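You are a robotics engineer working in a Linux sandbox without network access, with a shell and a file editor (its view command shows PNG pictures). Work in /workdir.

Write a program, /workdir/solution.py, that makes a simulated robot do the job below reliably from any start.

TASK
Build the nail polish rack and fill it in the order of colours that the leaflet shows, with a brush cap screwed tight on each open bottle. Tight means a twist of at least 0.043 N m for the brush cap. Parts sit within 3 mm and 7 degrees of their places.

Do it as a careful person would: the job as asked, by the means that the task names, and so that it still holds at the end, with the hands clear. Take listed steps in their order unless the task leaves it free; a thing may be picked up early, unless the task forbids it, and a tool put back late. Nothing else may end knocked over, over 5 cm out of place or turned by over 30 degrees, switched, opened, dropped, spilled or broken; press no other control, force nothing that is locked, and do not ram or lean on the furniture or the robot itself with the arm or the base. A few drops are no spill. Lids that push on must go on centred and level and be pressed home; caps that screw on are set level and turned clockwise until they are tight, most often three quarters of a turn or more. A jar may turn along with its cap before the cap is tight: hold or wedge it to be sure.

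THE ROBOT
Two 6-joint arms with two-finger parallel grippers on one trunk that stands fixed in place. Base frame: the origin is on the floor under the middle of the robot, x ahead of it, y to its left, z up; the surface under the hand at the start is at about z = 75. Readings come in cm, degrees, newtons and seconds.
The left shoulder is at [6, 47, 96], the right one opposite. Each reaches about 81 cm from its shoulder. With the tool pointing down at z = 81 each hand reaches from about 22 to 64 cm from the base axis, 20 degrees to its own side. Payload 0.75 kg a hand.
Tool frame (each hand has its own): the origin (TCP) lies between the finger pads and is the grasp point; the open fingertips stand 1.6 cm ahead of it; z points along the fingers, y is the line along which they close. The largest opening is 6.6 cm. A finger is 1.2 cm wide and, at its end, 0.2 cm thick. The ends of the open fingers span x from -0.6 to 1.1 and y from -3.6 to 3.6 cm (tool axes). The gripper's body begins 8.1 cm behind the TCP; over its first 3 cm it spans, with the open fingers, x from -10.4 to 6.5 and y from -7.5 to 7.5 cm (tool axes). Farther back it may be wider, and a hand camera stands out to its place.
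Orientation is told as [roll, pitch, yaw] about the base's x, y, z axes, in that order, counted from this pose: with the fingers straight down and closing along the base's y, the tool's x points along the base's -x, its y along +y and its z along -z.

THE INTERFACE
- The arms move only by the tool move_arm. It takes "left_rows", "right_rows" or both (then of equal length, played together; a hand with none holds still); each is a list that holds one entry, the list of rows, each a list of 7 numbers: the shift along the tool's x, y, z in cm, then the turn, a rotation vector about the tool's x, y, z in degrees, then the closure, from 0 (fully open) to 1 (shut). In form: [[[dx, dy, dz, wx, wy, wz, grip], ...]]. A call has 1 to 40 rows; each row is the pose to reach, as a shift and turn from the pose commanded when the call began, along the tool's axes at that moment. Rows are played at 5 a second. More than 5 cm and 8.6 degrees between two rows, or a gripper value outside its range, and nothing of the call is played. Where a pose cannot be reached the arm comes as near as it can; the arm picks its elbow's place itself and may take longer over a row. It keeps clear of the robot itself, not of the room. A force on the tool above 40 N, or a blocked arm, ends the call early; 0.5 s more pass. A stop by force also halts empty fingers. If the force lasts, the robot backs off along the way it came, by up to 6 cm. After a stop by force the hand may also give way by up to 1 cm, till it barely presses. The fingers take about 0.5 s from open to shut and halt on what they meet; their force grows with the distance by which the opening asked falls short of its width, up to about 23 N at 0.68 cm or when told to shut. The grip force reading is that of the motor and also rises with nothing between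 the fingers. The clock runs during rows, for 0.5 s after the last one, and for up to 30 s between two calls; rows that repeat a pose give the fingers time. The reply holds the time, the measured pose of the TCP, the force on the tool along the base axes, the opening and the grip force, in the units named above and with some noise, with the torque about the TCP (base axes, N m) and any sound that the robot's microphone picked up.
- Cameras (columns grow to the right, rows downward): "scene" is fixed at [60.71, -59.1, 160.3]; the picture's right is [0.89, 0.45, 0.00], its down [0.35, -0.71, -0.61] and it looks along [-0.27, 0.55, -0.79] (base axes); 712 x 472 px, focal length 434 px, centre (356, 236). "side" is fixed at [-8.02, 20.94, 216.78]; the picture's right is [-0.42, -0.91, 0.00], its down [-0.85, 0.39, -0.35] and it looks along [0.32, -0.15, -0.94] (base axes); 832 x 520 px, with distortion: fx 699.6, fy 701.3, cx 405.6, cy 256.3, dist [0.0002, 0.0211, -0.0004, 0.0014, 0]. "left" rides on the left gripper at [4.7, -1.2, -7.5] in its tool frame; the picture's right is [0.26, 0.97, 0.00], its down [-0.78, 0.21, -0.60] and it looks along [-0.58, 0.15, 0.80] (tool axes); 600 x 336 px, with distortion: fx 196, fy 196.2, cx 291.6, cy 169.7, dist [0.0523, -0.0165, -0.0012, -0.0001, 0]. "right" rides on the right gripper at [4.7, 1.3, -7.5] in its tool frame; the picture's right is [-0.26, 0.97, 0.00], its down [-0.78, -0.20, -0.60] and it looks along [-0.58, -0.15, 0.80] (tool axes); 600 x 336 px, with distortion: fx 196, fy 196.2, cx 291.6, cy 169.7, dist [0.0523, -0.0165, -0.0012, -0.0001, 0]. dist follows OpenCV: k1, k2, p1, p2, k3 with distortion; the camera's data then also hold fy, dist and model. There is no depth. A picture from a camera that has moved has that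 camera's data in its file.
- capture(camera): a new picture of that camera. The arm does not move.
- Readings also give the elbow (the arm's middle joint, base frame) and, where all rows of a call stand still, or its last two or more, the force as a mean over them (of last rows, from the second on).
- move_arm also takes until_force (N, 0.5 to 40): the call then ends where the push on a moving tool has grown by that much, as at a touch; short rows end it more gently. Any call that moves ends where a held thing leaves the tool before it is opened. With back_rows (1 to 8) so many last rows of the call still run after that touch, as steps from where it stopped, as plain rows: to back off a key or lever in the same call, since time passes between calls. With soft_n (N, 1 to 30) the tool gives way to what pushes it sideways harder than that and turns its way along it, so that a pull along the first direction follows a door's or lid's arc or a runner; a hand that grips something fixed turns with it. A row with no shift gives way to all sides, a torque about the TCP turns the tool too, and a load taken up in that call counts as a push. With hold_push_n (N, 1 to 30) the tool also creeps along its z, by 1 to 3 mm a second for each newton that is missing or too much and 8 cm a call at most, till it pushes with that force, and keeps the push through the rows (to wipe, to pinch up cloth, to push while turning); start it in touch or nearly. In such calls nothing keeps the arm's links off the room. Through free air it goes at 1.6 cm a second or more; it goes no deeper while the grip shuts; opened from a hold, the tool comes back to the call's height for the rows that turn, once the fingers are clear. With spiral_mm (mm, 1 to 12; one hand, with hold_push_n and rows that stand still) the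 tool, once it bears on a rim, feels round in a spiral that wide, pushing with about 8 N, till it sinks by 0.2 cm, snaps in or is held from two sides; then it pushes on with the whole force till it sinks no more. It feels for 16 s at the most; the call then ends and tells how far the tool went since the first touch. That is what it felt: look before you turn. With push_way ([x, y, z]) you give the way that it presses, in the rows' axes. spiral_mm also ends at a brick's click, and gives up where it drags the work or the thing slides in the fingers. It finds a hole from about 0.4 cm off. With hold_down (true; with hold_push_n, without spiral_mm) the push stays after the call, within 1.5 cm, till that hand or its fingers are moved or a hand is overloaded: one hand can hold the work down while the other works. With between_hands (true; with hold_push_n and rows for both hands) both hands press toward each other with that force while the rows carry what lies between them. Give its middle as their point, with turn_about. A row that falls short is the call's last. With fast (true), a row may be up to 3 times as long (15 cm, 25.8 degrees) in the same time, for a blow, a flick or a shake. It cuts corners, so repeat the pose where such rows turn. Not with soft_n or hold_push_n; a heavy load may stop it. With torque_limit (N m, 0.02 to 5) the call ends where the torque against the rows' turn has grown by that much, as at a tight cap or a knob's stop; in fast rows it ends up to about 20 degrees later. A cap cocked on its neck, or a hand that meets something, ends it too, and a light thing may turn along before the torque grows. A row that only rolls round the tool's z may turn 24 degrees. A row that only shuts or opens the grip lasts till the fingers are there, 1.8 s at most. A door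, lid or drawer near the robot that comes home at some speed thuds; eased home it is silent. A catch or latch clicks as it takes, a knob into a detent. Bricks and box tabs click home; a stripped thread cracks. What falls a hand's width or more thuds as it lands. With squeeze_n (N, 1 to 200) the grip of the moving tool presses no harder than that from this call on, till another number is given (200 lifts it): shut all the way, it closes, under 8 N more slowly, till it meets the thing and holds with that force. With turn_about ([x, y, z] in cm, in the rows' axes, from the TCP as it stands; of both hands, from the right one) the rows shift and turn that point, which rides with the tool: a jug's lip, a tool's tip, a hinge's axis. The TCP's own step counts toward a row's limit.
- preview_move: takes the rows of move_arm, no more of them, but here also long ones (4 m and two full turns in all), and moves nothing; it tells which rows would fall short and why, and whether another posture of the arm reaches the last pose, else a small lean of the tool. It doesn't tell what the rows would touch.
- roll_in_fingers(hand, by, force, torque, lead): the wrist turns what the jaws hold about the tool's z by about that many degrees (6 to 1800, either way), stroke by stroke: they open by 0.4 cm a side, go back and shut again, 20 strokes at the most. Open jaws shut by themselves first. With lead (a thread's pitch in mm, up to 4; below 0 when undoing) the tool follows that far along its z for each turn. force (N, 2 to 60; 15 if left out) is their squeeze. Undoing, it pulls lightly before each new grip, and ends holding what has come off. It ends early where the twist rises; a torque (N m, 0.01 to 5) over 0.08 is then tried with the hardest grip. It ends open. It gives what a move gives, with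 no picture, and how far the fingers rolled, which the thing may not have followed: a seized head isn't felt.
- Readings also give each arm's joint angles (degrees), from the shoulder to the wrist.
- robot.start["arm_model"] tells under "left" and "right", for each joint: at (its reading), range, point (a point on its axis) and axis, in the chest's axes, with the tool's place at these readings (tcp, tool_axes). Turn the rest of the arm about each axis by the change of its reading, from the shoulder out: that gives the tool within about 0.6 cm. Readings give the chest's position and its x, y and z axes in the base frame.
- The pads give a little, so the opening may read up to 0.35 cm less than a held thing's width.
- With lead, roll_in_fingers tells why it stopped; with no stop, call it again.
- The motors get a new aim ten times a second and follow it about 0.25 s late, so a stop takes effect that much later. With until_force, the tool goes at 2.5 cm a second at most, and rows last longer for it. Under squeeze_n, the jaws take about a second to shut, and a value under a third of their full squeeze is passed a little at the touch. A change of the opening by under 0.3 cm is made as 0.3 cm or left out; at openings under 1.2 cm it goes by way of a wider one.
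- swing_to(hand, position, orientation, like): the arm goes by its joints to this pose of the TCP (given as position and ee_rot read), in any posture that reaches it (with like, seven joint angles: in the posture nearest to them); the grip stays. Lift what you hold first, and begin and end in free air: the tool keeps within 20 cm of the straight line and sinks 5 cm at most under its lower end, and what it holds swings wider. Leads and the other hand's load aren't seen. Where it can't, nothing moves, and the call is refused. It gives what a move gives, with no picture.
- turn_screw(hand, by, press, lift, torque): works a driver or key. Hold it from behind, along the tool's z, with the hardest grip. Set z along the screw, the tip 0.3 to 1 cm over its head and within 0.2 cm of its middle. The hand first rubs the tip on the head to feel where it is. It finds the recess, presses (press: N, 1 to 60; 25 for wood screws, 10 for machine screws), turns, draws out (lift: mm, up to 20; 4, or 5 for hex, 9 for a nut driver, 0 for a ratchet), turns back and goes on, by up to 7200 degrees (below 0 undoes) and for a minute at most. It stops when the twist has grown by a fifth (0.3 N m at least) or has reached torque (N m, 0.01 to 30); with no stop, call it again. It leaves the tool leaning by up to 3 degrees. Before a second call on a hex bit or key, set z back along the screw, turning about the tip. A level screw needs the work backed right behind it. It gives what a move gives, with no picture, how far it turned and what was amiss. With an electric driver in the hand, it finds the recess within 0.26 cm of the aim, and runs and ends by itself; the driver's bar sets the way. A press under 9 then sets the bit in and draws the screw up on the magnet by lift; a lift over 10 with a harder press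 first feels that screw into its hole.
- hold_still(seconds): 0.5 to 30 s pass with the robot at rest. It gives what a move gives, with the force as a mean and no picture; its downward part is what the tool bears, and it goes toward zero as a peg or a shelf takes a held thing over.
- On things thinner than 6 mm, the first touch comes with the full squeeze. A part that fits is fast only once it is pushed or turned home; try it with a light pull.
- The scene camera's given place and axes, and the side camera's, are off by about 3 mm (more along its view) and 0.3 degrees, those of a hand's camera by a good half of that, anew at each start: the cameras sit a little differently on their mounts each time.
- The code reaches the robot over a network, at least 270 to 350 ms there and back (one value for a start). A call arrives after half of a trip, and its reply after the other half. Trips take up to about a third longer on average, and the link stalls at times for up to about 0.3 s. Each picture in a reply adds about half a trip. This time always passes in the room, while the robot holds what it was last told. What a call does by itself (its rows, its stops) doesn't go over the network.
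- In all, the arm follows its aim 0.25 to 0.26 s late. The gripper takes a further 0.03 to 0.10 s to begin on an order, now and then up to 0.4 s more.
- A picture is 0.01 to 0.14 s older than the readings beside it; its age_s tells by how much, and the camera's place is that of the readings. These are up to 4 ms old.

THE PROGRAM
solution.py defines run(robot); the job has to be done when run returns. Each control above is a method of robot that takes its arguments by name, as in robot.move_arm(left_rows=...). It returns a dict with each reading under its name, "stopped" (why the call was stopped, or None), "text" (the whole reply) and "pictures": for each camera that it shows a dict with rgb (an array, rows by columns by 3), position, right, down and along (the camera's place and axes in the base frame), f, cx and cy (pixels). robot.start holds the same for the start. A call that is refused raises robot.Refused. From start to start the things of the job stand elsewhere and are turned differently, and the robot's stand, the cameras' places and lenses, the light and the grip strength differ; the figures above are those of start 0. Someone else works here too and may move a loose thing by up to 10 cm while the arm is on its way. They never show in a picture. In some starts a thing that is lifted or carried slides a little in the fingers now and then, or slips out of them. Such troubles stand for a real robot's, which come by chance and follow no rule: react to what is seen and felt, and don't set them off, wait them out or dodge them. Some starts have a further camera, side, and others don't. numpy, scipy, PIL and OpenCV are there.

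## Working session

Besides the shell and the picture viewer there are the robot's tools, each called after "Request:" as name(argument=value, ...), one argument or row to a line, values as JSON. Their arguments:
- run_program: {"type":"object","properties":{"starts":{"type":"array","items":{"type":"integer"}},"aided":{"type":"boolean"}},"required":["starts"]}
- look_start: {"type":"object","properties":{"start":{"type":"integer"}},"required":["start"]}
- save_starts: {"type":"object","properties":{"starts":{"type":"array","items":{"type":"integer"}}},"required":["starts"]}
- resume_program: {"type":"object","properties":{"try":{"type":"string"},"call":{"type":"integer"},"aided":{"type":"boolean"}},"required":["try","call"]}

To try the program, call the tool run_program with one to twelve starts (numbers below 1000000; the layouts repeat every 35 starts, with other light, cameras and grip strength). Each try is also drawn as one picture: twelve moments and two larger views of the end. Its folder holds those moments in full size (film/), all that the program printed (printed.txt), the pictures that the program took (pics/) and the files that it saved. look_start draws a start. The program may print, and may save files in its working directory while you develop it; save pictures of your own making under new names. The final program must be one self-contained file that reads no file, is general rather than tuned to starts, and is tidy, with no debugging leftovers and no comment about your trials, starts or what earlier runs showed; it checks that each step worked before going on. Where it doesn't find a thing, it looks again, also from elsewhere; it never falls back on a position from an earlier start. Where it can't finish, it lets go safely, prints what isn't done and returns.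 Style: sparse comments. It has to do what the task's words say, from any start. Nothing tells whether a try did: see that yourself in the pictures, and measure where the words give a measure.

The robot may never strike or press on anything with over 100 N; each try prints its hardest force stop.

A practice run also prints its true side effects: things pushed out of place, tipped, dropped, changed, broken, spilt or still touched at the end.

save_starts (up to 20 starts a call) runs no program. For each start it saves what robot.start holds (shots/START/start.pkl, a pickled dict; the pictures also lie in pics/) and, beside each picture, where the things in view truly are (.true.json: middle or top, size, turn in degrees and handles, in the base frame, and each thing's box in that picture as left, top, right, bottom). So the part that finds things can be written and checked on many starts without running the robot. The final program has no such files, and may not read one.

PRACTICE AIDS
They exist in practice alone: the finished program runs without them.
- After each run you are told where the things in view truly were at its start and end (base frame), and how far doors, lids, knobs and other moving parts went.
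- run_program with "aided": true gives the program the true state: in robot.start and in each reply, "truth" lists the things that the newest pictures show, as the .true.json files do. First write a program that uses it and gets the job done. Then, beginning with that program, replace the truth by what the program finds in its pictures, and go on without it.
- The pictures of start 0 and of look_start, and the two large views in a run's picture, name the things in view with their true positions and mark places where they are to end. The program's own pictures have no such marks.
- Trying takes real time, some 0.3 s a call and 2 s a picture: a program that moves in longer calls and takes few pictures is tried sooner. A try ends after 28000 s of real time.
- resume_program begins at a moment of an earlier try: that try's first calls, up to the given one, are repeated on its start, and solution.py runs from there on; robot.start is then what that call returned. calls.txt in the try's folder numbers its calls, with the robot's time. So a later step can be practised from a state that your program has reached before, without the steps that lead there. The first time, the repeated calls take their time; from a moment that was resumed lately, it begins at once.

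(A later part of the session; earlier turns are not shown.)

```bash
cd /workdir; cat parts/e_vision.py parts/f_arm.py
```

```text
# ---------------------------------------------------------------- pictures and edges

class View:
    """A picture with its camera. The place of a hand's camera follows from the filter."""

    def __init__(self, picture, arm=None):
        self.rgb = np.ascontiguousarray(picture['rgb'][..., :3], np.uint8)
        self.height, self.width = self.rgb.shape[:2]
        self.focal = np.array([picture['f'], picture.get('fy', picture['f'])])
        self.centre = np.array([picture['cx'], picture['cy']]) - 0.5
        self.lens = np.array(picture.get('dist', np.zeros(5)), float)
        self.given = pose(frame(picture['along'], picture['right']), picture['position'])
        self.arm, self.cache = arm, {}
        self.clear = np.ones((self.height, self.width), bool)
        if arm:
            self.stance, self.opening = arm.stance, arm.width
            self.mask_fingers()

    def mask_fingers(self):
        covered = np.zeros((self.height, self.width), np.uint8)
        eye = inv(self.arm.eye @ twist(self.arm.known.x[self.arm.eye_part]))
        for front, back in zip(FINGER, FINGER[1:]):
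            corners = np.array([(c[i], c[j], c[0]) for c in (front, back) for i in (1, 2) for j in (3, 4)])
            for half in np.split(both_fingers(corners, self.opening), 2):
                hull = cv2.convexHull(np.round(self.pixels(apply(eye, half))).astype(np.int32))
                cv2.fillConvexPoly(covered, hull, 1)
        self.clear = cv2.dilate(covered, np.ones((5, 5), np.uint8)) == 0

    def unmasked(self):
        twin = copy.copy(self)
        twin.clear, twin.cache = np.ones_like(self.clear), {}
        return twin

    @property
    def T(self):
        if self.arm is None:
            return self.given
        return self.arm.pose_at(self.stance) @ self.arm.eye @ twist(self.arm.known.x[self.arm.eye_part])

    def jacobian(self):
        if self.arm is None:
            return 0
        return self.arm.jacobian(self.stance) + self.arm.known.own(self.arm.eye_part, self.T)

    def slack(self):
        """Spread of the camera's pose that the filter does not keep."""
        if self.arm is None:
            return np.array([0.3, 0.3, 0.5, 0.3, 0.3, 0.3])
        return np.repeat([0.018, 0.035], 3) if self.stance is self.arm.stance else WANDER

    def kept(self, name, make):
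        if name not in self.cache:
            self.cache[name] = make()
        return self.cache[name]

    @property
    def image(self):
        return self.kept('image', lambda: cv2.GaussianBlur(self.rgb.astype(np.float32), (0, 0), 0.6))

    def pixels(self, seen):
        z = np.maximum(seen[..., 2], 0.3)
        x, y = seen[..., 0] / z, seen[..., 1] / z
        k1, k2, p1, p2, k3 = self.lens
        r2 = np.minimum(x * x + y * y, 3.6)
        gain = 1 + r2 * (k1 + r2 * (k2 + r2 * k3))
        return np.stack([x * gain + 2 * p1 * x * y + p2 * (r2 + 2 * x * x),
                         y * gain + 2 * p2 * x * y + p1 * (r2 + 2 * y * y)], -1) * self.focal + self.centre

    def project(self, points):
        return self.pixels(apply(inv(self.T), points))

    def sample(self, image, uv):
        flat_uv = uv.astype(np.float32).reshape(-1, uv.shape[-2], 2)
        found = cv2.remap(image, flat_uv, None, cv2.INTER_LINEAR, borderMode=cv2.BORDER_REPLICATE)
        return found.reshape(uv.shape[:-1] + image.shape[2:])

    def shows(self, uv):
        u, v = (np.clip(uv[..., k] + 0.5, 0, size - 1).astype(int) for k, size in enumerate((self.width, self.height)))
        return (u > 1) & (u < self.width - 2) & (v > 1) & (v < self.height - 2) & self.clear[v, u]

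    def slopes(self):
        def make():
            light = cv2.GaussianBlur(np.log(self.rgb.mean(2, dtype=np.float32) + 15), (0, 0), 1.6)
            return np.dstack(np.gradient(light)[::-1]) * self.clear[..., None]
        return self.kept('slopes', make)


class Sight:
    """The edges of a shape that one view should show, with the shape at the pose seen (in the camera's axes)."""

    def __init__(self, view, edges, seen, blockers=None):
        self.view, self.seen = view, seen
        eye = inv(seen)[:3, 3]
        ray = unit(edges[:, :3] - eye)
        face, other = -dots(edges[:, 6:9], ray), -dots(edges[:, 9:12], ray)
        outline = (face * other < 0) | (face == other)
        crease = ~outline & (face > 0.05) & (other > 0) & (edges[:, 13] != 0)
        out = unit(cross(edges[:, 3:6], ray))
        out *= np.sign(dots(out, edges[:, 9:12] + edges[:, 6:9] * np.where(outline, 1, -1)[:, None]))[:, None]
        points = edges[:, :3] + edges[:, 12:13] * out
        inside = apply(seen, points)
        uv = view.pixels(inside)
        stretch = np.linalg.norm(view.pixels(apply(seen, points + 0.1 * edges[:, 3:6])) - uv, axis=1)
        keep = (outline | crease) & (inside[:, 2] > 1.5) & view.shows(uv) & (np.abs(dots(edges[:, 3:6], ray)) < 0.97)
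        keep &= np.hypot(inside[:, 0], inside[:, 1]) < 1.8 * inside[:, 2]
        if blockers is not None and keep.any():
            T = view.T @ seen
            keep[keep] = ~blockers.hide(view.T[:3, 3], apply(T, points[keep]))
        self.points, self.along, self.out = points[keep], edges[keep, 3:6], out[keep]
        self.sense = np.where(outline, edges[:, 14], edges[:, 13])[keep]
        self.paint = edges[keep, 15].astype(int)
        self.share = np.clip(stretch[keep], 0.15, 1)
        self.count = len(self.points)

    def lay(self, error):
        """Pixels, outward normals and how a change of pose moves each point along its normal."""
        seen = self.seen @ twist(error)
        uv = self.view.pixels(apply(seen, self.points))
        along = unit(self.view.pixels(apply(seen, self.points + 0.02 * self.along)) - uv)
        normal = along[:, ::-1] * (1, -1)
        scale = dots(self.view.pixels(apply(seen, self.points + 0.02 * self.out)) - uv, normal) / 0.02
        J = np.abs(scale)[:, None] * np.hstack([self.out, cross(self.points, self.out) * RAD])
        return uv, normal * np.sign(scale)[:, None], J

    def scores(self, errors, most=70):
        """Rough fit of many guesses at once."""
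        k = np.unique(np.linspace(0, self.count - 1, most).astype(int))
        normal = self.lay(np.zeros(6))[1][k]
        moved = self.points[k] + errors[:, None, :3] + cross(errors[:, None, 3:] * RAD, self.points[k])
        uv = self.view.pixels(apply(self.seen, moved))
        rise = dots(self.view.sample(self.view.slopes(), uv), normal)
        rise = np.where(self.sense[k] == EITHER, np.abs(rise), -rise * self.sense[k])
        return (np.clip(rise / 0.05, -0.3, 1) * self.view.shows(uv)).mean(1) * self.share.sum()

    def measure(self, error, reach, likeness=None):
        """Offset (pixels) of the nearest fitting edge from each point, its weight, and the Jacobian."""
        view = self.view
        uv, normal, J = self.lay(error)
        steps = np.arange(-reach - 2, reach + 2.01, 0.5)
        line = uv[:, None] + steps[:, None] * normal[:, None]
        aside = (normal[:, ::-1] * (0.8, -0.8))[:, None]
        colours = (view.sample(view.image, line + aside) + view.sample(view.image, line - aside)) / 2
        change = colours[:, 3:-1] - colours[:, 1:-3]
        size = np.sqrt(dots(change, change))
        darker = -change.sum(2) * self.sense[:, None] > 0
        strength = size * (darker | (self.sense[:, None] == EITHER)) / (colours[:, 2:-2].sum(2) / 3 + 25)
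        strength *= view.shows(line[:, 2:-2])
        if likeness is not None:
            like = likeness(colours, self.paint)
            drop = np.clip((like[:, :-4] - like[:, 4:]) * 2.5, 0.05, 1) * np.clip(like[:, :-4] * 2, 0.05, 1)
            strength = np.where(self.paint[:, None] > 0, np.minimum(strength * 2, 0.25) * drop, strength)
        steps = steps[2:-2]
        peak = (size[:, 1:-1] >= size[:, :-2]) & (size[:, 1:-1] > size[:, 2:])
        merit = peak * np.minimum(strength[:, 1:-1], 0.2) * np.exp(-(steps[1:-1] / reach) ** 2)
        i, k = np.arange(self.count), merit.argmax(1) + 1
        a, b, c = size[i, k - 1], size[i, k], size[i, k + 1]
        offset = steps[k] + np.clip(0.25 * (a - c) / np.minimum(a - 2 * b + c, -1e-6), -0.25, 0.25)
        weight = (merit[i, k - 1] > 0) * np.clip((strength[i, k] - 0.02) / 0.06, 0, 1)
        return offset, weight * self.share, J


class Match:
    """Fit of one shape to several views at once. prior is the covariance of its pose errors in all views."""

    def __init__(self, sights, prior, likeness=None):
        self.sights, self.prior, self.likeness = sights, prior, likeness
        self.stiff = np.linalg.inv(prior)
        self.total = sum(s.share.sum() for s in sights)
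        self.blur = max(np.sqrt(dots(J @ prior[6 * i:6 * i + 6, 6 * i:6 * i + 6], J).mean())
                        for i, J in enumerate(s.lay(np.zeros(6))[2] for s in sights))
        self.error, self.information, self.support, self.merit = None, None, 0.0, -np.inf

    def guesses(self, count=3):
        random = np.random.default_rng(1)
        root = np.linalg.cholesky(self.prior)
        tries = random.standard_normal((int(np.clip(12 * self.blur ** 2, 150, 1500)), len(root))) * 1.2
        for width in (0.45, 0.25, 0.12, 0):
            errors = tries @ root.T
            score = sum(s.scores(errors[:, 6 * i:6 * i + 6]) for i, s in enumerate(self.sights))
            best = tries[np.argsort(0.002 * self.total * dots(tries, tries) - score)[:10]]
            tries = np.vstack([best, np.repeat(best, 25, 0) + width * random.standard_normal((250, len(root)))])
        picked = []
        for guess in best:
            if all(norm(guess - other) > 0.6 for other in picked):
                picked.append(guess)
        return [root @ guess for guess in picked[:count]]

    def refine(self, error, reaches):
        size = len(error)
        for reach in reaches:
            found = [s.measure(error[6 * i:6 * i + 6], reach, self.likeness) for i, s in enumerate(self.sights)]
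            step, information, pull = np.zeros(size), np.zeros((size, size)), np.zeros(size)
            for scale in np.geomspace(reach * 0.7, max(0.6, reach * 0.25), 3):
                for i, (offset, weight, J) in enumerate(found):
                    k = slice(6 * i, 6 * i + 6)
                    w = weight / (1 + ((offset - J @ step[k]) / scale) ** 2) ** 2 / 0.5 ** 2
                    information[k, k], pull[k] = J.T @ (w[:, None] * J), J.T @ (w * offset)
                step = np.linalg.solve(information + self.stiff, pull - self.stiff @ error)
            error = error + step
        hits = sum((np.minimum(2 * weight, s.share) * (np.abs(offset - J @ step[6 * i:6 * i + 6]) < 0.9)).sum()
                   for i, (s, (offset, weight, J)) in enumerate(zip(self.sights, found)))
        surprise = error @ self.stiff @ error
        merit = hits / self.total - 0.002 * surprise
        if merit > self.merit:
            self.error, self.information, self.merit = error, information, merit
            self.support, self.surprise = hits / self.total, surprise

    def run(self):
        self.refine(np.zeros(len(self.prior)), (np.clip(round(2 * self.blur), 3, 7), 3, 2))
        if self.blur > 2.2 and self.merit < 0.9:
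            for guess in self.guesses():
                self.refine(guess, (4, 3, 2))
        return self


def fit(known, frame_of, edges, views, blockers=None, likeness=None, floor=(0.008, 0.08)):
    """Match the edges of something with a pose and a Jacobian; None where too little of it is in view."""
    T, J = frame_of.T, frame_of.jacobian()
    sights = [Sight(v, edges, inv(v.T) @ T, blockers and blockers(v)) for v in views]
    sights = [s for s in sights if s.count >= 8]
    if not sights:
        return None
    B = np.vstack([adjoint(inv(T)) @ (J - s.view.jacobian()) for s in sights])
    prior = B @ known.P @ B.T
    for i, s in enumerate(sights):
        A = adjoint(inv(s.seen)) * s.view.slack()
        prior[6 * i:6 * i + 6, 6 * i:6 * i + 6] += A @ A.T + np.diag(np.repeat(floor, 3) ** 2)
    match = Match(sights, prior, likeness).run()
    match.B, match.frame_of = B, frame_of
    return match


def believe(known, match):
    """Take a match into the filter."""
    gain = known.P @ match.B.T @ match.stiff
    wanted = [s.seen @ twist(e) for s, e in zip(match.sights, match.error.reshape(-1, 6))]
    known.x += gain @ match.error
    if np.abs(match.error).max() > 1:
        left = np.concatenate([untwist(inv(match.frame_of.T) @ s.view.T @ w) for s, w in zip(match.sights, wanted)])
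        known.x += gain @ (left - match.error + match.B @ gain @ match.error)
    known.P -= gain @ (match.prior - np.linalg.inv(match.information + match.stiff)) @ gain.T
    known.P[:] = (known.P + known.P.T) / 2


# ---------------------------------------------------------------- arms

# Spreads of an arm's errors: its mount, its joints' zeros, their give under weight, and the tool on the wrist.
ARM_SPREAD = [0.5, 0.5, 0.5, 0.5, 0.5, 0.5, 1.5, 1.8, 1.8, 1.8, 1.8, 1.0,
              0, 0.12, 0.15, 0.5, 0.5, 0, 0.3, 0.3, 0.3, 1.8, 1.8, 1.8]
WANDER = np.array([0.05, 0.05, 0.05, 0.15, 0.15, 0.15])
NOT_WORTH_TURNING = np.array([0.04, 0.05, 0.07, 0.14, 0.1, 0.25])
GIVE = np.array([1.33, 0.216, 0.252, 5.5, 1.55, 5.5])  # degrees for each N m


class Play:
    """The band in which friction lets each joint rest off its command. Its width is learnt on the way."""

    SCATTER = np.array([0.1, 0.12, 0.15, 0.16, 0.15, 0.22])

    def __init__(self):
        self.scale = np.ones(6)
        self.P = np.tile(np.diag([1.0, 0.2 ** 2]), (6, 1, 1))

    def band(self, q):
        load = weight_torques(q)
        half = np.array([0.15, 0.05, 0.1, 0.1, 0.17, 0.15]) + np.array([0, 0.17, 0.07, 0, 0, 0]) * np.abs(load)
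        return np.array([0, 0.17, 0.1, 2.0, 0.8, 0]) * load, half * self.scale

    def command(self, q, sense):
        middle, half = self.band(q)
        return q - middle + sense * half

    def loosen(self, way):
        self.P[:, 0, 0] += min(way, 60) * 0.05 ** 2
        self.P[:, 1, 1] = np.minimum(self.P[:, 1, 1] + way * 0.006 ** 2, 0.2 ** 2)

    def learn(self, q, command, sense):
        """The command, corrected by where the joints that were driven have come to rest."""
        H = np.c_[np.ones(6), -sense * self.band(q)[1] / self.scale] * np.abs(sense)[:, None]
        PH = np.einsum('jab,jb->ja', self.P, H)
        gain = PH / (dots(H, PH) + self.SCATTER ** 2)[:, None]
        step = gain * (self.command(q, sense) - command)[:, None]
        self.P -= gain[:, :, None] * PH[:, None]
        self.scale = np.clip(self.scale + step[:, 1], 0.5, 1.8)
        return command + step[:, 0]


class Stance:
    """One reading of an arm."""

    def __init__(self, arm, T, joints):
        T = shift(-SHOULDER[arm.name]) @ T
        exact = inverse(T)
        self.q = exact if exact is not None and np.abs(exact - joints).max() < 1.5 else joints
        self.rest = inv(forward(self.q)) @ T
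        self.load = weight_torques(self.q)


class Arm:
    def __init__(self, robot, known, name):
        self.robot, self.known, self.name = robot, known, name
        self.part = known.block(ARM_SPREAD)
        self.wander_part = known.block(WANDER)
        self.eye_part = known.block([0.17, 0.17, 0.2, 0.2, 0.2, 0.2])
        self.stance = self.held = self.view = self.other = None
        self.read(robot.start)
        self.eye = inv(self.reading) @ View(robot.start['pictures'][name]).given
        self.play, self.command, self.sense, self.grip = Play(), self.q.copy(), np.zeros(6), 0.0

    def read(self, reply):
        def value(key):
            return reply[f'{self.name}_{key}']
        side = -1 if self.name == 'left' else 1
        self.joints = np.array(value('joint angles'))[[0, 1, 3, 4, 5, 6]] * (side, 1, 1, side, 1, side)
        self.width = value('grip_width')
        roll, pitch, yaw = value('ee_rot')
        self.observe(pose(rz(yaw) @ ry(pitch) @ rx(roll) @ FINGERS_DOWN, value('position')))
        return reply

    def observe(self, reading):
        if self.stance:
            far, turned = gap(self.reading, reading)
            self.known.fade(self.wander_part, np.exp(-far / 25 - turned / 60 - 0.002), WANDER)
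        self.reading, self.stance = reading, Stance(self, reading, self.joints)

    @property
    def q(self):
        return self.stance.q

    @property
    def T(self):
        return self.pose_at(self.stance)

    @property
    def mount(self):
        return shift(SHOULDER[self.name]) @ twist(self.known.x[self.part][:6])

    def true_joints(self, q, load):
        errors = self.known.x[self.part]
        return q + errors[6:12] + errors[12:18] * load

    def tool(self, now=True):
        return twist(self.known.x[self.part][18:] + self.known.x[self.wander_part] * now)

    def pose_at(self, stance):
        return self.mount @ forward(self.true_joints(stance.q, stance.load)) @ stance.rest @ self.tool(stance is self.stance)

    def pose_of(self, q):
        return self.mount @ forward(self.true_joints(q, weight_torques(q))) @ self.tool()

    def jacobian(self, stance=None):
        stance = stance or self.stance
        T, mount = self.pose_at(stance), self.mount
        _, axes, points = links(self.true_joints(stance.q, stance.load))
        axes = axes @ mount[:3, :3].T
        joints = np.hstack([cross(apply(mount, points), axes) * RAD, axes]).T
        J = self.known.own(self.wander_part, T) * (stance is self.stance)
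        J[:, self.part] = np.hstack([adjoint(mount), joints, joints * stance.load, adjoint(T)])
        return J

    def solve(self, T, exact=True):
        """Joint readings at which the tool truly stands at T, or None."""
        true = inverse(inv(self.mount) @ T @ inv(self.tool()))
        if true is None:
            return None
        q = true - self.known.x[self.part][6:12]
        if exact:
            q = q - self.known.x[self.part][12:18] * weight_torques(q)
        return q

    def look(self):
        self.view = View(self.robot.capture(camera=self.name)['pictures'][self.name], self)
        return self.view

    def send(self, commands, grips=None, **options):
        """Play joint commands as rows."""
        rows, back = [], inv(forward(self.command))
        for k, command in enumerate(commands):
            self.grip = self.grip if grips is None else float(grips[min(k, len(grips) - 1)])
            rows.append([*map(float, untwist(back @ forward(command))), self.grip])
        reply = self.robot.move_arm(**{f'{self.name}_rows': [rows]}, **options)
        self.read(reply)
        self.other.read(reply)
        self.command = np.array(commands[-1])
        return reply

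    def commands_for(self, path, bias=0.0):
        """Commands that make up for friction along a path of joint angles, in steps that a row allows."""
        commands, at, self.sense = [self.command], self.q, np.zeros(6)
        ahead = np.array([*path[2:], path[-1], path[-1]])[:len(path)]
        bias = np.broadcast_to(bias, (len(path), 6))
        for q, soon, extra in zip([at, *path], [ahead[0], *ahead], [bias[0], *bias]):
            turning = np.abs(soon - at) > NOT_WORTH_TURNING
            self.sense = np.where(turning, np.sign(soon - at), self.sense)
            at = np.where((q - at) * self.sense > 0, q, at)
            lead = 0.8 if len(commands) == 1 else 1
            last, command = commands[-1], self.play.command(at, lead * self.sense) + extra
            far, turned = gap(forward(last), forward(command))
            count = int(max(far / 4.6, turned / 7.9, np.abs(command - last).max() / 14)) + 1
            commands += [last + (command - last) * (k + 1) / count for k in range(count)]
        return commands[1:]

    def follow(self, path, free=True, bias=0.0, **options):
        start = self.reading
        commands = self.commands_for(path, bias)
        for k in range(0, len(commands), 40):
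            reply = self.send(commands[k:k + 40], **options)
            if reply['stopped']:
                self.command = self.play.command(self.q, 0)
                self.play.P[:, 0, 0] = 1
                return reply
        far, turned = gap(start, self.reading)
        self.play.loosen(far + turned / 3)
        if free:
            self.command = self.play.learn(self.q, self.command, self.sense)
        return reply

    def sweep(self, stops, speed=1.0):
        """Go through these joint angles, easing in and out."""
        stops = np.array([self.q, *stops])
        rows = [0.0]
        for a, b in zip(stops, stops[1:]):
            poses = [forward(a + (b - a) * s) for s in np.linspace(0, 1, 5)]
            rows.append(rows[-1] + 1e-3 + 4 * max(max(np.divide(gap(A, B), (4.2, 7.4))) for A, B in zip(poses, poses[1:])))
        count = int(rows[-1] / speed) + 3
        pace = np.minimum(1, np.minimum(np.arange(1, count + 1) / 2.0, np.arange(count, 0, -1) ** 1.5 / 5.0))
        along = np.cumsum(pace) / pace.sum() * rows[-1]
        return self.follow(np.array([np.interp(along, rows, stops[:, j]) for j in range(6)]).T)

    def path_to(self, T, shares):
        start = self.T
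        path = [self.solve(between(start, T, s)) for s in shares]
        if any(q is None for q in path):
            raise Failed('a pose is out of reach')
        return path

    def line(self, T, step=1.0, **options):
        """Go straight to T."""
        far, turned = gap(self.T, T)
        count = int(max(far / step, turned / (3 * step))) + 2
        return self.follow(self.path_to(T, 1 - (1 - np.arange(1, count + 1) / count) ** 1.6), **options)

    def press(self, T, point, force, sway=0.0, twirl=0.0):
        """Go to T and bear down on a point, in such a way that the soft joints do not push it aside.
        Meanwhile these joints can sway the point (cm) and twirl the tool about the upright (degrees)."""
        _, axes, points = links(self.q)
        moves = cross(axes, point - apply(self.mount, points))
        bias = -GIVE * moves[:, 2] * force / 100
        if not sway:
            return self.line(T, 0.3, free=False, bias=bias)
        soft = GIVE > 1
        J = np.hstack([moves * RAD, axes * (0.03, 0.03, 0.1)]).T * soft
        time = np.arange(1, 17)
        size = np.sin(np.minimum(time / 15, 1) * np.pi) ** 0.5
        wanted = np.zeros((16, 6))
        wanted[:, 0], wanted[:, 1], wanted[:, 5] = sway * np.cos(time), sway * np.sin(time), 0.1 * twirl * np.sin(1.45 * time)
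        bias = bias + size[:, None] * wanted @ J @ np.linalg.inv(J.T @ J + 0.05 ** 2 * np.eye(6))
        return self.follow(self.path_to(T, np.minimum(time / 13, 1)), False, bias)

    def miss(self, T, point=(0, 0, 0)):
        """How far a point of the tool is from where it would be with the tool at T (world axes)."""
        return apply(self.T, point) - apply(T, point)

    def trim(self, T, within=0.1, point=(0, 0, 0), tries=4, weights=(1, 1, 0.5)):
        for _ in range(tries):
            if norm(self.miss(T, point) * weights) < within and gap(self.T, T)[1] < 0.7:
                break
            self.line(T, 0.3)

    def open_to(self, width, **options):
        return self.send([self.command] * 2, [float(np.clip(1 - width / OPEN, 0, 1))], **options)
```

```bash
cd /workdir; cat parts/g_world.py parts/h_find.py
```

```text
# ---------------------------------------------------------------- the room, and ways through it

ROOM = np.array([solid((15, 140), both(120), (TABLE - 20, TABLE)), solid((-40, 18), both(62), (70, 83.2))])
PARKED = {'left': np.array([8.0, -20, 115, 0, 80, 0]), 'right': np.array([-8.0, -20, 115, 0, 80, 0])}


def limb(a, b, radius):
    return pose(frame(b - a, UP + 0.01 * EY), a), np.array([rod(radius, (-radius, norm(b - a) + radius))])


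def forearm_skin(arm, q):
    elbow, wrist = links(q)[2][2:4]
    middle = elbow + np.linspace(0, 1, 7)[:, None] * (wrist - elbow)
    return apply(arm.mount, (middle[:, None] + 3.5 * np.vstack([np.eye(3), -np.eye(3)])).reshape(-1, 3))


def arm_skin(arm, q, tool_points):
    return np.vstack([apply(arm.pose_of(q), tool_points), forearm_skin(arm, q)])


def joint_room(q):
    """Degrees left to the nearest limit."""
    return -np.inf if q is None else min((q - JOINT_LOW).min(), (JOINT_HIGH - q).min())


class World:
    def __init__(self, robot):
        self.robot, self.known = robot, Filter()
        self.arms = {name: Arm(robot, self.known, name) for name in SHOULDER}
        self.things, self.fixtures = [], [(pose(), ROOM)]
        left, right = self.arms.values()
        left.other, right.other = right, left

    def add(self, kind, shape, T, spread, colour=None):
        self.things.append(Thing(self.known, kind, shape, T, spread, colour))
        return self.things[-1]

    def all(self, kind):
        return [t for t in self.things if t.kind == kind]

    def other(self, arm):
        return next(a for a in self.arms.values() if a is not arm)

    def body_of(self, arm, stance=None, width=None):
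        stance = stance or arm.stance
        shoulder, _, elbow, wrist = apply(arm.mount, links(stance.q)[2][:4])
        return [(arm.pose_at(stance), gripper_solids(arm.width if width is None else width)),
                limb(shoulder, elbow, 4.5), limb(elbow, wrist, 3.5)]

    def obstacles(self, arm=None, without=()):
        placed = self.fixtures + [(t.T, t.shape.solids) for t in self.things if t not in without]
        return Solids(placed + (self.body_of(self.other(arm)) if arm else []))

    def blockers(self, view):
        placed = [(t.T, t.shape.solids) for t in self.things] + self.fixtures[1:]
        if view.arm is None or view.stance is view.arm.stance:
            placed += [part for arm in self.arms.values() if arm is not view.arm for part in self.body_of(arm)]
        return Solids(placed or self.fixtures)

    def raised(self, arm, q, height, back=0.0):
        T = arm.pose_of(q)
        home = unit((SHOULDER[arm.name] - T[:3, 3]) * (1, 1, 0))
        for inward in (0, 0.15, 0.4, 0.8, 1.5):
            found = arm.solve(shift(height * UP + (height * inward + back) * home) @ T)
            if joint_room(found) > -4:
                return found
        return q - np.array([0, 1.2 * height, 0, 0, 0, 0])

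    def route(self, arm, goal):
        """Joint angles to go through so that the arm and what it holds stay clear of everything, or None."""
        solids = self.obstacles(arm, [arm.held])
        points = gripper_skin(arm.width)[::2]
        if arm.held:
            points = np.vstack([points, apply(arm.held.local, arm.held.shape.skin)])

        def room(q):
            return solids.distance(arm_skin(arm, q, points), 3.0).min()

        ends = [(arm.pose_of(q)[:3, 3], min(room(q), 2.5) - 0.25) for q in (arm.q, goal)]

        def shortfall(a, b):
            far, turned = gap(forward(a), forward(b))
            worst = 0.0
            for s in np.linspace(0, 1, int(max(far / 1.5, turned / 8, np.abs(b - a).max() / 8)) + 3)[1:]:
                q = a + (b - a) * s
                at = arm.pose_of(q)[:3, 3]
                worst = max(worst, min(2.5, *(least + 0.25 * norm(at - p) for p, least in ends)) - room(q))
            return worst

        low, high = sorted(p[2] for p, _ in ends)
        best = (np.inf, None)
        levels = (low + 3, high + 3, high + 6, high + 10, high + 15, high + 22, high + 30)
        for back, level in [(0, None), *itertools.product((0, 8, 16), levels)]:
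            stops = [arm.q, goal]
            if level is not None:
                stops[1:1] = [self.raised(arm, q, max(level - p[2], 0), back) for q, (p, _) in zip(stops, ends)]
            worst = max(shortfall(a, b) for a, b in zip(stops, stops[1:]))
            if worst < best[0]:
                best = (worst, stops[1:])
            if worst == 0:
                break
        return best[1] if best[0] < 1.5 else None

    def go(self, arm, goal, speed=1.0):
        q = goal if goal.ndim == 1 else arm.solve(goal)
        if joint_room(q) < -5:
            raise Failed('a pose is out of reach')
        if np.abs(q - arm.q).max() < 0.3:
            return
        other = self.other(arm)
        stops = self.route(arm, q) if self.apart(arm, q) > 3 else None
        if stops is None and not self.parked(other):
            self.park(other)
        stops = stops or self.route(arm, q)
        if stops is None:
            raise Failed('there is no free way')
        if arm.sweep(stops, speed)['stopped']:
            raise Failed('the arm was stopped on its way')

    def apart(self, arm, q):
        """How far the arm would be from the other one."""
        return Solids(self.body_of(self.other(arm))).distance(arm_skin(arm, q, gripper_skin(arm.width)), 8).min()

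    def parked(self, arm):
        return np.abs(arm.q - PARKED[arm.name]).max() < 6

    def park(self, arm):
        if not self.parked(arm):
            stops = self.route(arm, PARKED[arm.name])
            if stops is None or arm.sweep(stops)['stopped']:
                raise Failed('an arm cannot be drawn back')

    def viewpoint(self, arm, solids, target, distance, direction, roll, room=3.0):
        """Joint angles that put the arm's camera at a distance and direction from a point, or None."""
        ray = -unit(np.asarray(direction, float))
        away = unit((target - SHOULDER[arm.name]) * (1, 1, 0))
        aim = frame(unit(np.array([-0.4, -0.14 * np.sign(arm.eye[1, 3]), 1])), -EX)
        R = frame(ray, away + 0.3 * UP) @ rz(roll) @ aim.T
        q = arm.solve(pose(R, target - distance * ray - R @ arm.eye[:3, 3]))
        if joint_room(q) < 0 or solids.distance(arm_skin(arm, q, gripper_skin(arm.width)), room + 1).min() < room:
            return None
        return q

    def vantage(self, arm, thing, distances=(16, 22, 28), unlike=()):
        """Joint angles from which the arm's camera sees a thing well, and from another side than before."""
        middle = apply(thing.T, thing.shape.solids[:, :3].mean(0))
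        solids, view = self.obstacles(arm, [arm.held]), copy.copy(arm.view)
        blockers = Solids([(t.T, t.shape.solids) for t in self.things] + self.fixtures[1:] + self.body_of(self.other(arm)))
        view.arm, size = None, np.ptp(thing.shape.skin, axis=0).max()
        scale = np.repeat([1, 2 / size / RAD], 3) * 0.3

        def cost(q):
            view.given = arm.pose_of(q) @ arm.eye
            sight = Sight(view, thing.shape.edges[::2], inv(view.given) @ thing.T, blockers)
            if sight.count < 8:
                return np.inf
            J = sight.lay(np.zeros(6))[2] * scale
            left = np.trace(np.linalg.inv(np.eye(6) + J.T @ (J * sight.share[:, None]) * min(1, 40 / sight.count)))
            alike = sum(max(0, 1 - angle(view.given[:3, 3] - middle, p - middle) / 60) for p in unlike)
            return np.log(left) + 1.5 * alike + np.abs(q - arm.q).max() / 250

        found = [(cost(arm.q) - 0.4, arm.q)] if self.apart(arm, arm.q) > 3 else []
        for distance, around, up in itertools.product(distances, range(0, 360, 30), (15, 32, 50, 70)):
            direction = heading(around + up) + np.tan(up * RAD) * UP
            for roll in (0, 60, -60, 120, -120, 180):
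                q = self.viewpoint(arm, solids, middle, distance, direction, roll)
                if q is not None and self.apart(arm, q) > 4:
                    found.append((cost(q), q))
                    break
        return [q for value, q in sorted(found, key=lambda f: f[0]) if value < np.inf]

    def turn_to(self, arm, thing, **options):
        """Bring the arm's camera to see a thing, without making the other arm move."""
        for q in self.vantage(arm, thing, **options)[:4]:
            stops = [] if q is arm.q else self.route(arm, q)
            if stops is not None:
                return not stops or not arm.sweep(stops)['stopped']
        return False

    def find_fingers(self, arm, view):
        """Refine where the camera sits on the hand."""
        match = fit(self.known, arm, finger_edges(), [View.unmasked(view)])
        if match and match.support > 0.6:
            believe(self.known, match)
            view.mask_fingers()

    def track(self, thing, views, least=0.5):
        """Refine a thing's pose. True if it was found, False if it is not there, None if it is out of sight."""
        match = fit(self.known, thing, thing.shape.edges, views, self.blockers, thing.likeness)
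        if match is None or match.total < 12:
            return None
        found = match.support > least and match.surprise < 45
        log('     ', str(thing), 'b%.1f n%d s%.2f x%.0f' % (match.blur, match.total, match.support, match.surprise), '' if found else 'NO')  #dbg
        if found:
            believe(self.known, match)
        return found

    def look(self, *arms):
        """New pictures, in which the base and the trays show where the cameras are."""
        views = [arm.look() for arm in arms]
        for mark in self.all('base') + self.all('tray'):
            self.track(mark, views, 0.6)
        return views


# ---------------------------------------------------------------- finding flat things

class Plan:
    """A square map of one level plane."""

    def __init__(self, middle, reach, z, cell):
        self.middle, self.z, self.cell, self.half = np.array(middle[:2], float), z, cell, int(reach / cell)
        steps = np.arange(-self.half, self.half + 1) * cell
        y, x = np.meshgrid(steps, steps)
        self.points = np.dstack([x + middle[0], y + middle[1], np.full_like(x, z)])

    def shown(self, view, image):
        """The image laid on the map, and how good the view of each cell is."""
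        seen = apply(inv(view.T), self.points)
        uv = view.pixels(seen)
        far = np.linalg.norm(seen, axis=2)
        usable = view.shows(uv) & (seen[..., 2] > 0.45 * far)
        return view.sample(image, uv), usable * ((view.T[2, 3] - self.z) / far) ** 6 * (view.focal[0] / far) ** 2

    def slopes(self, views, blur):
        total, weight = np.zeros(self.points.shape[:2] + (2,)), 1e-6
        for view in views:
            light, good = self.shown(view, np.log(view.image.mean(2) + 15))
            good = cv2.erode(good, np.ones((5, 5)))
            slopes = np.dstack(np.gradient(cv2.GaussianBlur(light, (0, 0), blur / self.cell)))
            total += np.clip(slopes * blur / self.cell / 0.08, -1, 1) * good[..., None]
            weight = weight + good
        return (total / weight[..., None]).astype(np.float32)


def scan(plan, slopes, rectangles, yaws, count=4):
    """Best places (score, pose) for a pattern of rectangles: x and y limits, how the inside compares, weight."""
    size, c = 2 * plan.half + 1, plan.half
    pad = int(max(np.abs([x + y for x, y, *_ in rectangles]).max(), 1) / plan.cell) + 2
    best, best_yaw = np.full((size, size), -np.inf, np.float32), np.zeros((size, size))
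    total = sum(2 * (np.ptp(x) + np.ptp(y)) * w for x, y, _, w in rectangles) / plan.cell
    for yaw in yaws:
        R = rz(yaw)[:2, :2]
        back = np.c_[R.T, c - R.T @ (c, c)]
        turned = np.pad(cv2.warpAffine(slopes, back, (size, size), flags=cv2.WARP_INVERSE_MAP | cv2.INTER_LINEAR) @ R.astype(np.float32),
                        ((pad, pad), (pad, pad), (0, 0)))
        sums = {False: (turned[..., 0].cumsum(1), turned[..., 1].cumsum(0))}
        sums[True] = (np.abs(turned[..., 0]).cumsum(1), np.abs(turned[..., 1]).cumsum(0))
        score = 0
        for x, y, sense, weight in rectangles:
            (x0, x1), (y0, y1) = (np.round(np.array(k) / plan.cell).astype(int) + pad for k in (x, y))
            across, along = sums[sense == EITHER]

            def at(image, i, j):
                return image[i:i + size, j:j + size]
            low = at(across, x0, y1) - at(across, x0, y0) + at(along, x1, y0) - at(along, x0, y0)
            high = at(across, x1, y1) - at(across, x1, y0) + at(along, x1, y1) - at(along, x0, y1)
            score = score + weight * (low + high if sense == EITHER else sense * (low - high))
        score = cv2.warpAffine(np.float32(score / total), back, (size, size))
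        best_yaw[score > best] = yaw
        best = np.maximum(best, score)
    found = []
    for _ in range(count):
        i, j = np.unravel_index(best.argmax(), best.shape)
        found.append((float(best[i, j]), pose(rz(best_yaw[i, j]), plan.points[i, j])))
        cv2.circle(best, (int(j), int(i)), int(2.5 / plan.cell), -np.inf, -1)
    return found


BASE_PATTERN = [((s - 0.6, s + 0.6), SLOT_Y, DARKER, 1.0) for s in both(SLOT_X)] + [(both(10), both(8.8), EITHER, 0.3)]
TRAY_PATTERN = [(both(TRAY_HALF[0]), both(TRAY_HALF[1]), DARKER, 1.0)]
TIER_PATTERN = [((c - 1.4, c + 1.4), both(1.4), DARKER, 1.0) for c in (-POCKET_PITCH, 0, POCKET_PITCH)]
TIER_PATTERN += [((c - 0.4, c + 0.4), both(0.85), DARKER, 1.0) for c in both(SLOT_X)] + [(both(9.4), both(2.1), BRIGHTER, 0.5)]
```

```bash
cd /workdir; cat parts/i_plan.py parts/j_handle.py
```

```text
# ---------------------------------------------------------------- choosing grasps

MOST_TILT = 62


class Grasps:
    """All ways to pinch one kind of thing, as tool poses in the thing's frame."""

    def __init__(self, shape, *families):
        found = []
        for point, depth, width, closings, leans, cost in families:
            for closing, tilt in itertools.product(closings, leans):
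                pointing = turn(heading(closing) * tilt) @ -UP
                T = pose(frame(pointing, cross(heading(closing), pointing)), point) @ shift(-PAD_X, 0, depth - TIP)
                found.append((T, width, cost, len(closings) > 4))
        self.T, self.width, self.cost, self.round = (np.array([f[k] for f in found]) for k in range(4))
        self.own, self.checked = Solids([(pose(), shape.solids)]), {}

    def fits(self, k):
        if k not in self.checked:
            self.checked[k] = self.own.distance(apply(self.T[k], gripper_skin(self.width[k] + 0.7)), 0.3).min() > 0.1
        return self.checked[k]


def tilts(most, step=7.5):
    return np.arange(-most, most + (most < 180), step)


BODY_GRASPS = [((0, 0, z), 0.7, 2 * BODY_HALF, SQUARE, tilts(180), cost) for z, cost in ((2.1, 0), (2.55, 0.1), (3.0, 0.4))]
GRASPS = {
    SIDE: Grasps(SIDE, *[((0, y, z), 0.9, 0.6, (0, 180), tilts(60), cost)
                         for y, z, cost in ((0.6, -1.0, 0), (2.2, -0.8, 0.2), (-1, -1.2, 0.4), (4, 0.6, 0.6))]),
    TIER: Grasps(TIER, *[((x, 0, 0.3), 0.65, 4.2, (90, 270), tilts(60), 0.3 * abs(x)) for x in (0, -1.5, 1.5, -3, 3)]),
    BOTTLE[False]: Grasps(BOTTLE[False], *BODY_GRASPS, ((0, 0, 4.4), 0.35, 2 * NECK_RADIUS, ALL_ROUND, tilts(180, 15), 2.5)),
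    BOTTLE[True]: Grasps(BOTTLE[True], *BODY_GRASPS, ((0, 0, 5.3), 0.8, 1.7, ALL_ROUND, tilts(180, 15), 0.8)),
    CAP: Grasps(CAP, *[((0, 0, 1.8), depth, 1.7, ALL_ROUND, tilts(180), cost) for depth, cost in ((0.95, 0), (0.6, 0.2))])}
SKIN_MARGIN = np.minimum(0.08 + 0.05 * (TIP - gripper_skin(0)[:, 2]), 0.8)


def way_out(T):
    """Upward, but between the fingers."""
    return unit(UP - T[2, 1] * T[:3, 1])


def backed(T, height):
    return shift(height * way_out(T)) @ T


def clearance(solids, T, opening):
    """The room that the hand has at T and on its way there."""
    skin = apply(T, gripper_skin(opening))
    room = (solids.distance(skin, 1.4) - SKIN_MARGIN).min()
    for height in (0.9, 2.0, 4.0):
        if room > -0.3:
            room = min(room, (solids.distance(skin + height * way_out(T), 1.4) - SKIN_MARGIN).min())
    return room


class Station:
    """A pose of a thing, with what it costs to take it there or to let it go there."""

    def __init__(self, world, thing, T, solids, taking, weight, goal=None):
        self.world, self.T, self.solids, self.taking, self.goal = world, T, solids, taking, goal
        self.grasps, self.costs, self.rooms = GRASPS[thing.shape], {}, {}
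        self.tools = T @ self.grasps.T
        tilt = np.arccos(np.clip(-self.tools[:, 2, 2], -1, 1)) / RAD
        self.least = np.where(tilt < MOST_TILT, weight * (tilt / 40) ** 2 + (self.tools[:, 2, 1] / 0.35) ** 2, np.inf)

    def opening(self, k):
        """The best opening for a grasp and the room that it leaves."""
        if k not in self.rooms:
            best = (-np.inf, 0)
            for extra in (1.8, 1.2, 0.8) if self.taking else (1.2, 0.7):
                opening = min(self.grasps.width[k] + extra, OPEN)
                inside = extra / 2 - (0.25 if self.taking else 0)
                if inside > best[0]:
                    best = max(best, (min(clearance(self.solids, self.tools[k], opening), inside), opening))
            self.rooms[k] = best
        return self.rooms[k]

    def cost(self, arm, k):
        if (arm, k) not in self.costs:
            self.costs[arm, k] = self.least[k] + self.strain(arm, k)
        return self.costs[arm, k]

    def strain(self, arm, k):
        q = arm.solve(self.tools[k])
        reach = joint_room(q)
        if reach < 0 or joint_room(arm.solve(backed(self.tools[k], 5))) < -3 or not self.grasps.fits(k):
            return np.inf
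        room = self.opening(k)[0]
        if room < -0.15 or self.solids.distance(forearm_skin(arm, q)).min() < 1.5:
            return np.inf
        return max(0, 1 - reach / 14) ** 2 * 1.5 + max(0, 1 - room / 0.4) ** 2 * 1.5


class Leg:
    """One carry: which hand takes a thing how, and where it sets it down."""

    def __init__(self, cost=np.inf, arm=None, k=None, start=None, end=None):
        self.cost, self.arm, self.k, self.start, self.end = cost, arm, k, start, end


def best_leg(arms, start, ends, bound=np.inf, shunned=lambda arm, k: 0):
    least = np.array([start.least + end.least + start.grasps.cost for end in ends])
    best = Leg(bound)
    for index in np.argsort(least, None):
        e, k = divmod(int(index), least.shape[1])
        if least[e, k] >= best.cost:
            break
        for arm in arms:
            cost = start.grasps.cost[k] + shunned(arm, k) + start.cost(arm, k)
            if cost + ends[e].least[k] < best.cost:
                cost += ends[e].cost(arm, k)
                if cost < best.cost:
                    best = Leg(cost, arm, k, start, ends[e])
    return best


# ---------------------------------------------------------------- taking things and putting them down

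PECKS = 0.15 * np.array([(0, 0), (0, 0), (1, 0), (-1, 0), (0, 1), (0, -1), (0, 0)])


class Lost(Failed):
    """A thing is not where it was thought to be."""


class Place:
    """Where a thing is to go. Its lowest point leads, and meets a rim at each of the heights in mouths."""

    def __init__(self, holder, local, lead=(0, 0, 0), mouths=(), sway=0.0, twirl=0.0, slack=0.3):
        self.holder, self.local, self.lead, self.mouths = holder, local, np.array(lead, float), mouths
        self.sway, self.twirl, self.slack = sway, twirl, slack

    @property
    def T(self):
        return self.local if self.holder is None else self.holder.T @ self.local

    def offset(self, thing):
        return apply(thing.T, self.lead) - apply(self.T, self.lead)

    def rise(self, thing):
        """How far any part of the thing stands above where it belongs."""
        return (apply(thing.T, thing.shape.skin) - apply(self.T, thing.shape.skin))[:, 2].max()


def confirm(world, thing, views, spread):
    """Look for a thing where it should be, then around there."""
    found = world.track(thing, views)
    if found is False:
        thing.doubt(spread)
        found = world.track(thing, views, 0.6)
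    return found


def take(world, thing, leg):
    arm, grasps, k = leg.arm, leg.start.grasps, leg.k
    width, opening = grasps.width[k], leg.start.opening(k)[1]

    def tool(height):
        return backed(thing.T @ grasps.T[k], height)

    arm.open_to(opening)
    world.go(arm, tool(5.5))
    for height, step in ((2.0, 0.8), (0, 0.5)):
        thing.doubt((0.05, 0.05, 0.02, 0.3, 0.3, 1))
        if confirm(world, thing, world.look(arm), (0.6, 0.6, 0.2, 3, 3, 12)) is False:
            raise Lost(f'the {thing} is not where it was')
        if height and norm(arm.miss(tool(5.5))) > 0.5:
            arm.line(tool(5.0))
        arm.line(tool(height), step)
    arm.trim(tool(0), 0.14, tries=3)
    held = untwist(inv(arm.T) @ thing.T @ grasps.T[k]) * (1, 0, 1, 0, 1, 0)
    log('at grasp', arm.miss(tool(0)), state(arm))  #dbg
    arm.send([arm.command] * 4, [1 - (opening + width) / 2 / OPEN, 1 - width / OPEN, 1])
    if abs(arm.width + 0.1 - width) > 0.3:
        arm.open_to(opening)
        arm.line(backed(arm.T, 5))
        raise Lost(f'the {thing} is not between the fingers')
    thing.put(twist(held) @ inv(grasps.T[k]), (0.12, 0.03, 0.12, 1.2, 2.5, 4 if grasps.round[k] else 1.2), arm)
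    arm.held = thing
    arm.line(shift(0, 0, 1.6) @ arm.T, 0.5)
    arm.line(backed(arm.T, 2.5))
    check_hold(world, arm, [arm])
    log('in hand', untwist(thing.local @ grasps.T[k]), thing.spread_from(arm, (0, 0, 0)), arm.width)  #dbg


def check_hold(world, arm, eyes):
    """See that the hand still has its thing, and how."""
    thing = arm.held
    if arm.width < 0.25:
        arm.held = None
        thing.hand_over(None)
        raise Lost(f'the {thing} has slipped out of the fingers')
    thing.doubt((0.03, 0.005, 0.03, 0.1, 0.6, 0.1))
    return confirm(world, thing, world.look(*eyes), (0.4, 0.02, 0.4, 1, 10, 1))


def put(world, thing, leg, watched=False):
    arm, place = leg.arm, leg.end.goal
    eyes = [arm]

    def tool(height, aside=(0, 0)):
        return shift(aside[0], aside[1], height) @ place.T @ inv(thing.local)

    def height():
        return place.offset(thing)[2]

    def observe(watch):
        if watch and len(eyes) == 1 and world.turn_to(world.other(arm), thing, unlike=[arm.view.T[:3, 3]]):
            eyes.append(world.other(arm))
        check_hold(world, arm, eyes)

    def press(to, aside, force, sway=0.0):
        before = height()
        arm.press(tool(to, aside), apply(thing.T, place.lead), force, sway, sway * place.twirl)
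        log('press', to, force, sway, place.offset(thing), state(arm))  #dbg
        return before - height()

    def enter(mouth, aside):
        arm.line(tool(mouth + 0.3, aside), 0.4)
        arm.trim(tool(mouth + 0.3, aside), 0.08, apply(thing.local, place.lead), weights=(1, 1, 0.3))
        log('near', place.offset(thing))  #dbg
        press(mouth - 0.5, aside, 0, place.sway)
        for force in (1.5, 2.5):
            if height() > mouth - 0.4:
                press(height() - 0.2, aside, force, 0.2)
        return height() < mouth - 0.4

    def sink():
        force = 1.0
        while height() > 0.05 and force < 6:
            if press(max(height() - 0.4, -0.15), place.offset(thing), force, 0.15 * (force > 1 and height() > 0.2)) < 0.1:
                force += 2
        arm.line(arm.T, free=False)

    top = max(place.mouths, default=0)
    world.go(arm, tool(top + 3))
    observe(False)
    for attempt, aside in enumerate(PECKS @ place.T[:2, :2].T):
        arm.line(tool(top + 0.9), 0.5)
        observe(watched or attempt)
        log('hover', place.offset(thing), thing.spread_from(place.holder or arm, place.lead))  #dbg
        checkpoint(world, 'hover')  #dbg
        if all(enter(mouth, aside) for mouth in place.mouths):
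            sink()
        thing.doubt((0.05, 0.01, 0.05, 0.5, 2, 0.5))
        observe(False)
        log('sunk', place.offset(thing), gap(thing.T, place.T)[1], place.rise(thing))  #dbg
        if place.rise(thing) < place.slack:
            return let_go(arm, place.holder, leg.end.opening(leg.k)[1])
        arm.line(tool(top + 0.5, place.offset(thing)), 0.3)
    raise Failed(f'the {thing} does not go in')


def let_go(arm, holder, opening):
    thing, arm.held = arm.held, None
    thing.hand_over(holder)
    arm.send([arm.command] * 4, [1 - arm.width / OPEN, 1 - (arm.width + opening) / 2 / OPEN, 1 - opening / OPEN])
    arm.line(backed(arm.T, 5), 0.6)
    thing.doubt((0.08, 0.08, 0.08, 1, 1, 1))


# ---------------------------------------------------------------- the rack's places

SIDE_HEIGHT, ROW_Y = BASE_TOP - SIDE_FOOT, np.mean(SLOT_Y)


def tier_pose(row):
    return shift(0, ROW_Y + row * ROW_PITCH, SIDE_HEIGHT + SIDE_STEP + row * ROW_RISE + 0.8)


def side_places(base, x):
    return [Place(base, shift(x, ROW_Y, SIDE_HEIGHT), (0, 0, -4.4), [1.0], 0.12, 3)]


def tier_places(base, row):
    return [Place(base, tier_pose(row) @ pose(rz(a)), (0, 0, -0.8), [TAB_HEIGHT], 0.15, 6) for a in (0, 180)]


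def bottle_places(base, row, column):
    pocket = tier_pose(row) @ shift(column * POCKET_PITCH, 0, 0.8 - POCKET_DEPTH)
    return [Place(base, pocket @ pose(rz(a)), mouths=[POCKET_DEPTH], twirl=20) for a in SQUARE]


def cap_places(bottle):
    mouths = [NECK_TOP - BRUSH_TIP - CAP_SEAT, NECK_TOP - CAP_SEAT]
    return [Place(bottle, flat(0, 0, CAP_SEAT, a), (0, 0, BRUSH_TIP), mouths, slack=0.7) for a in ALL_ROUND]


def direct_leg(world, thing, places):
    solids = world.obstacles(without=[thing])
    ends = [Station(world, thing, place.T, solids, False, 1.0, place) for place in places]
    return best_leg(world.arms.values(), Station(world, thing, thing.T, solids, True, 0.5), ends)
```

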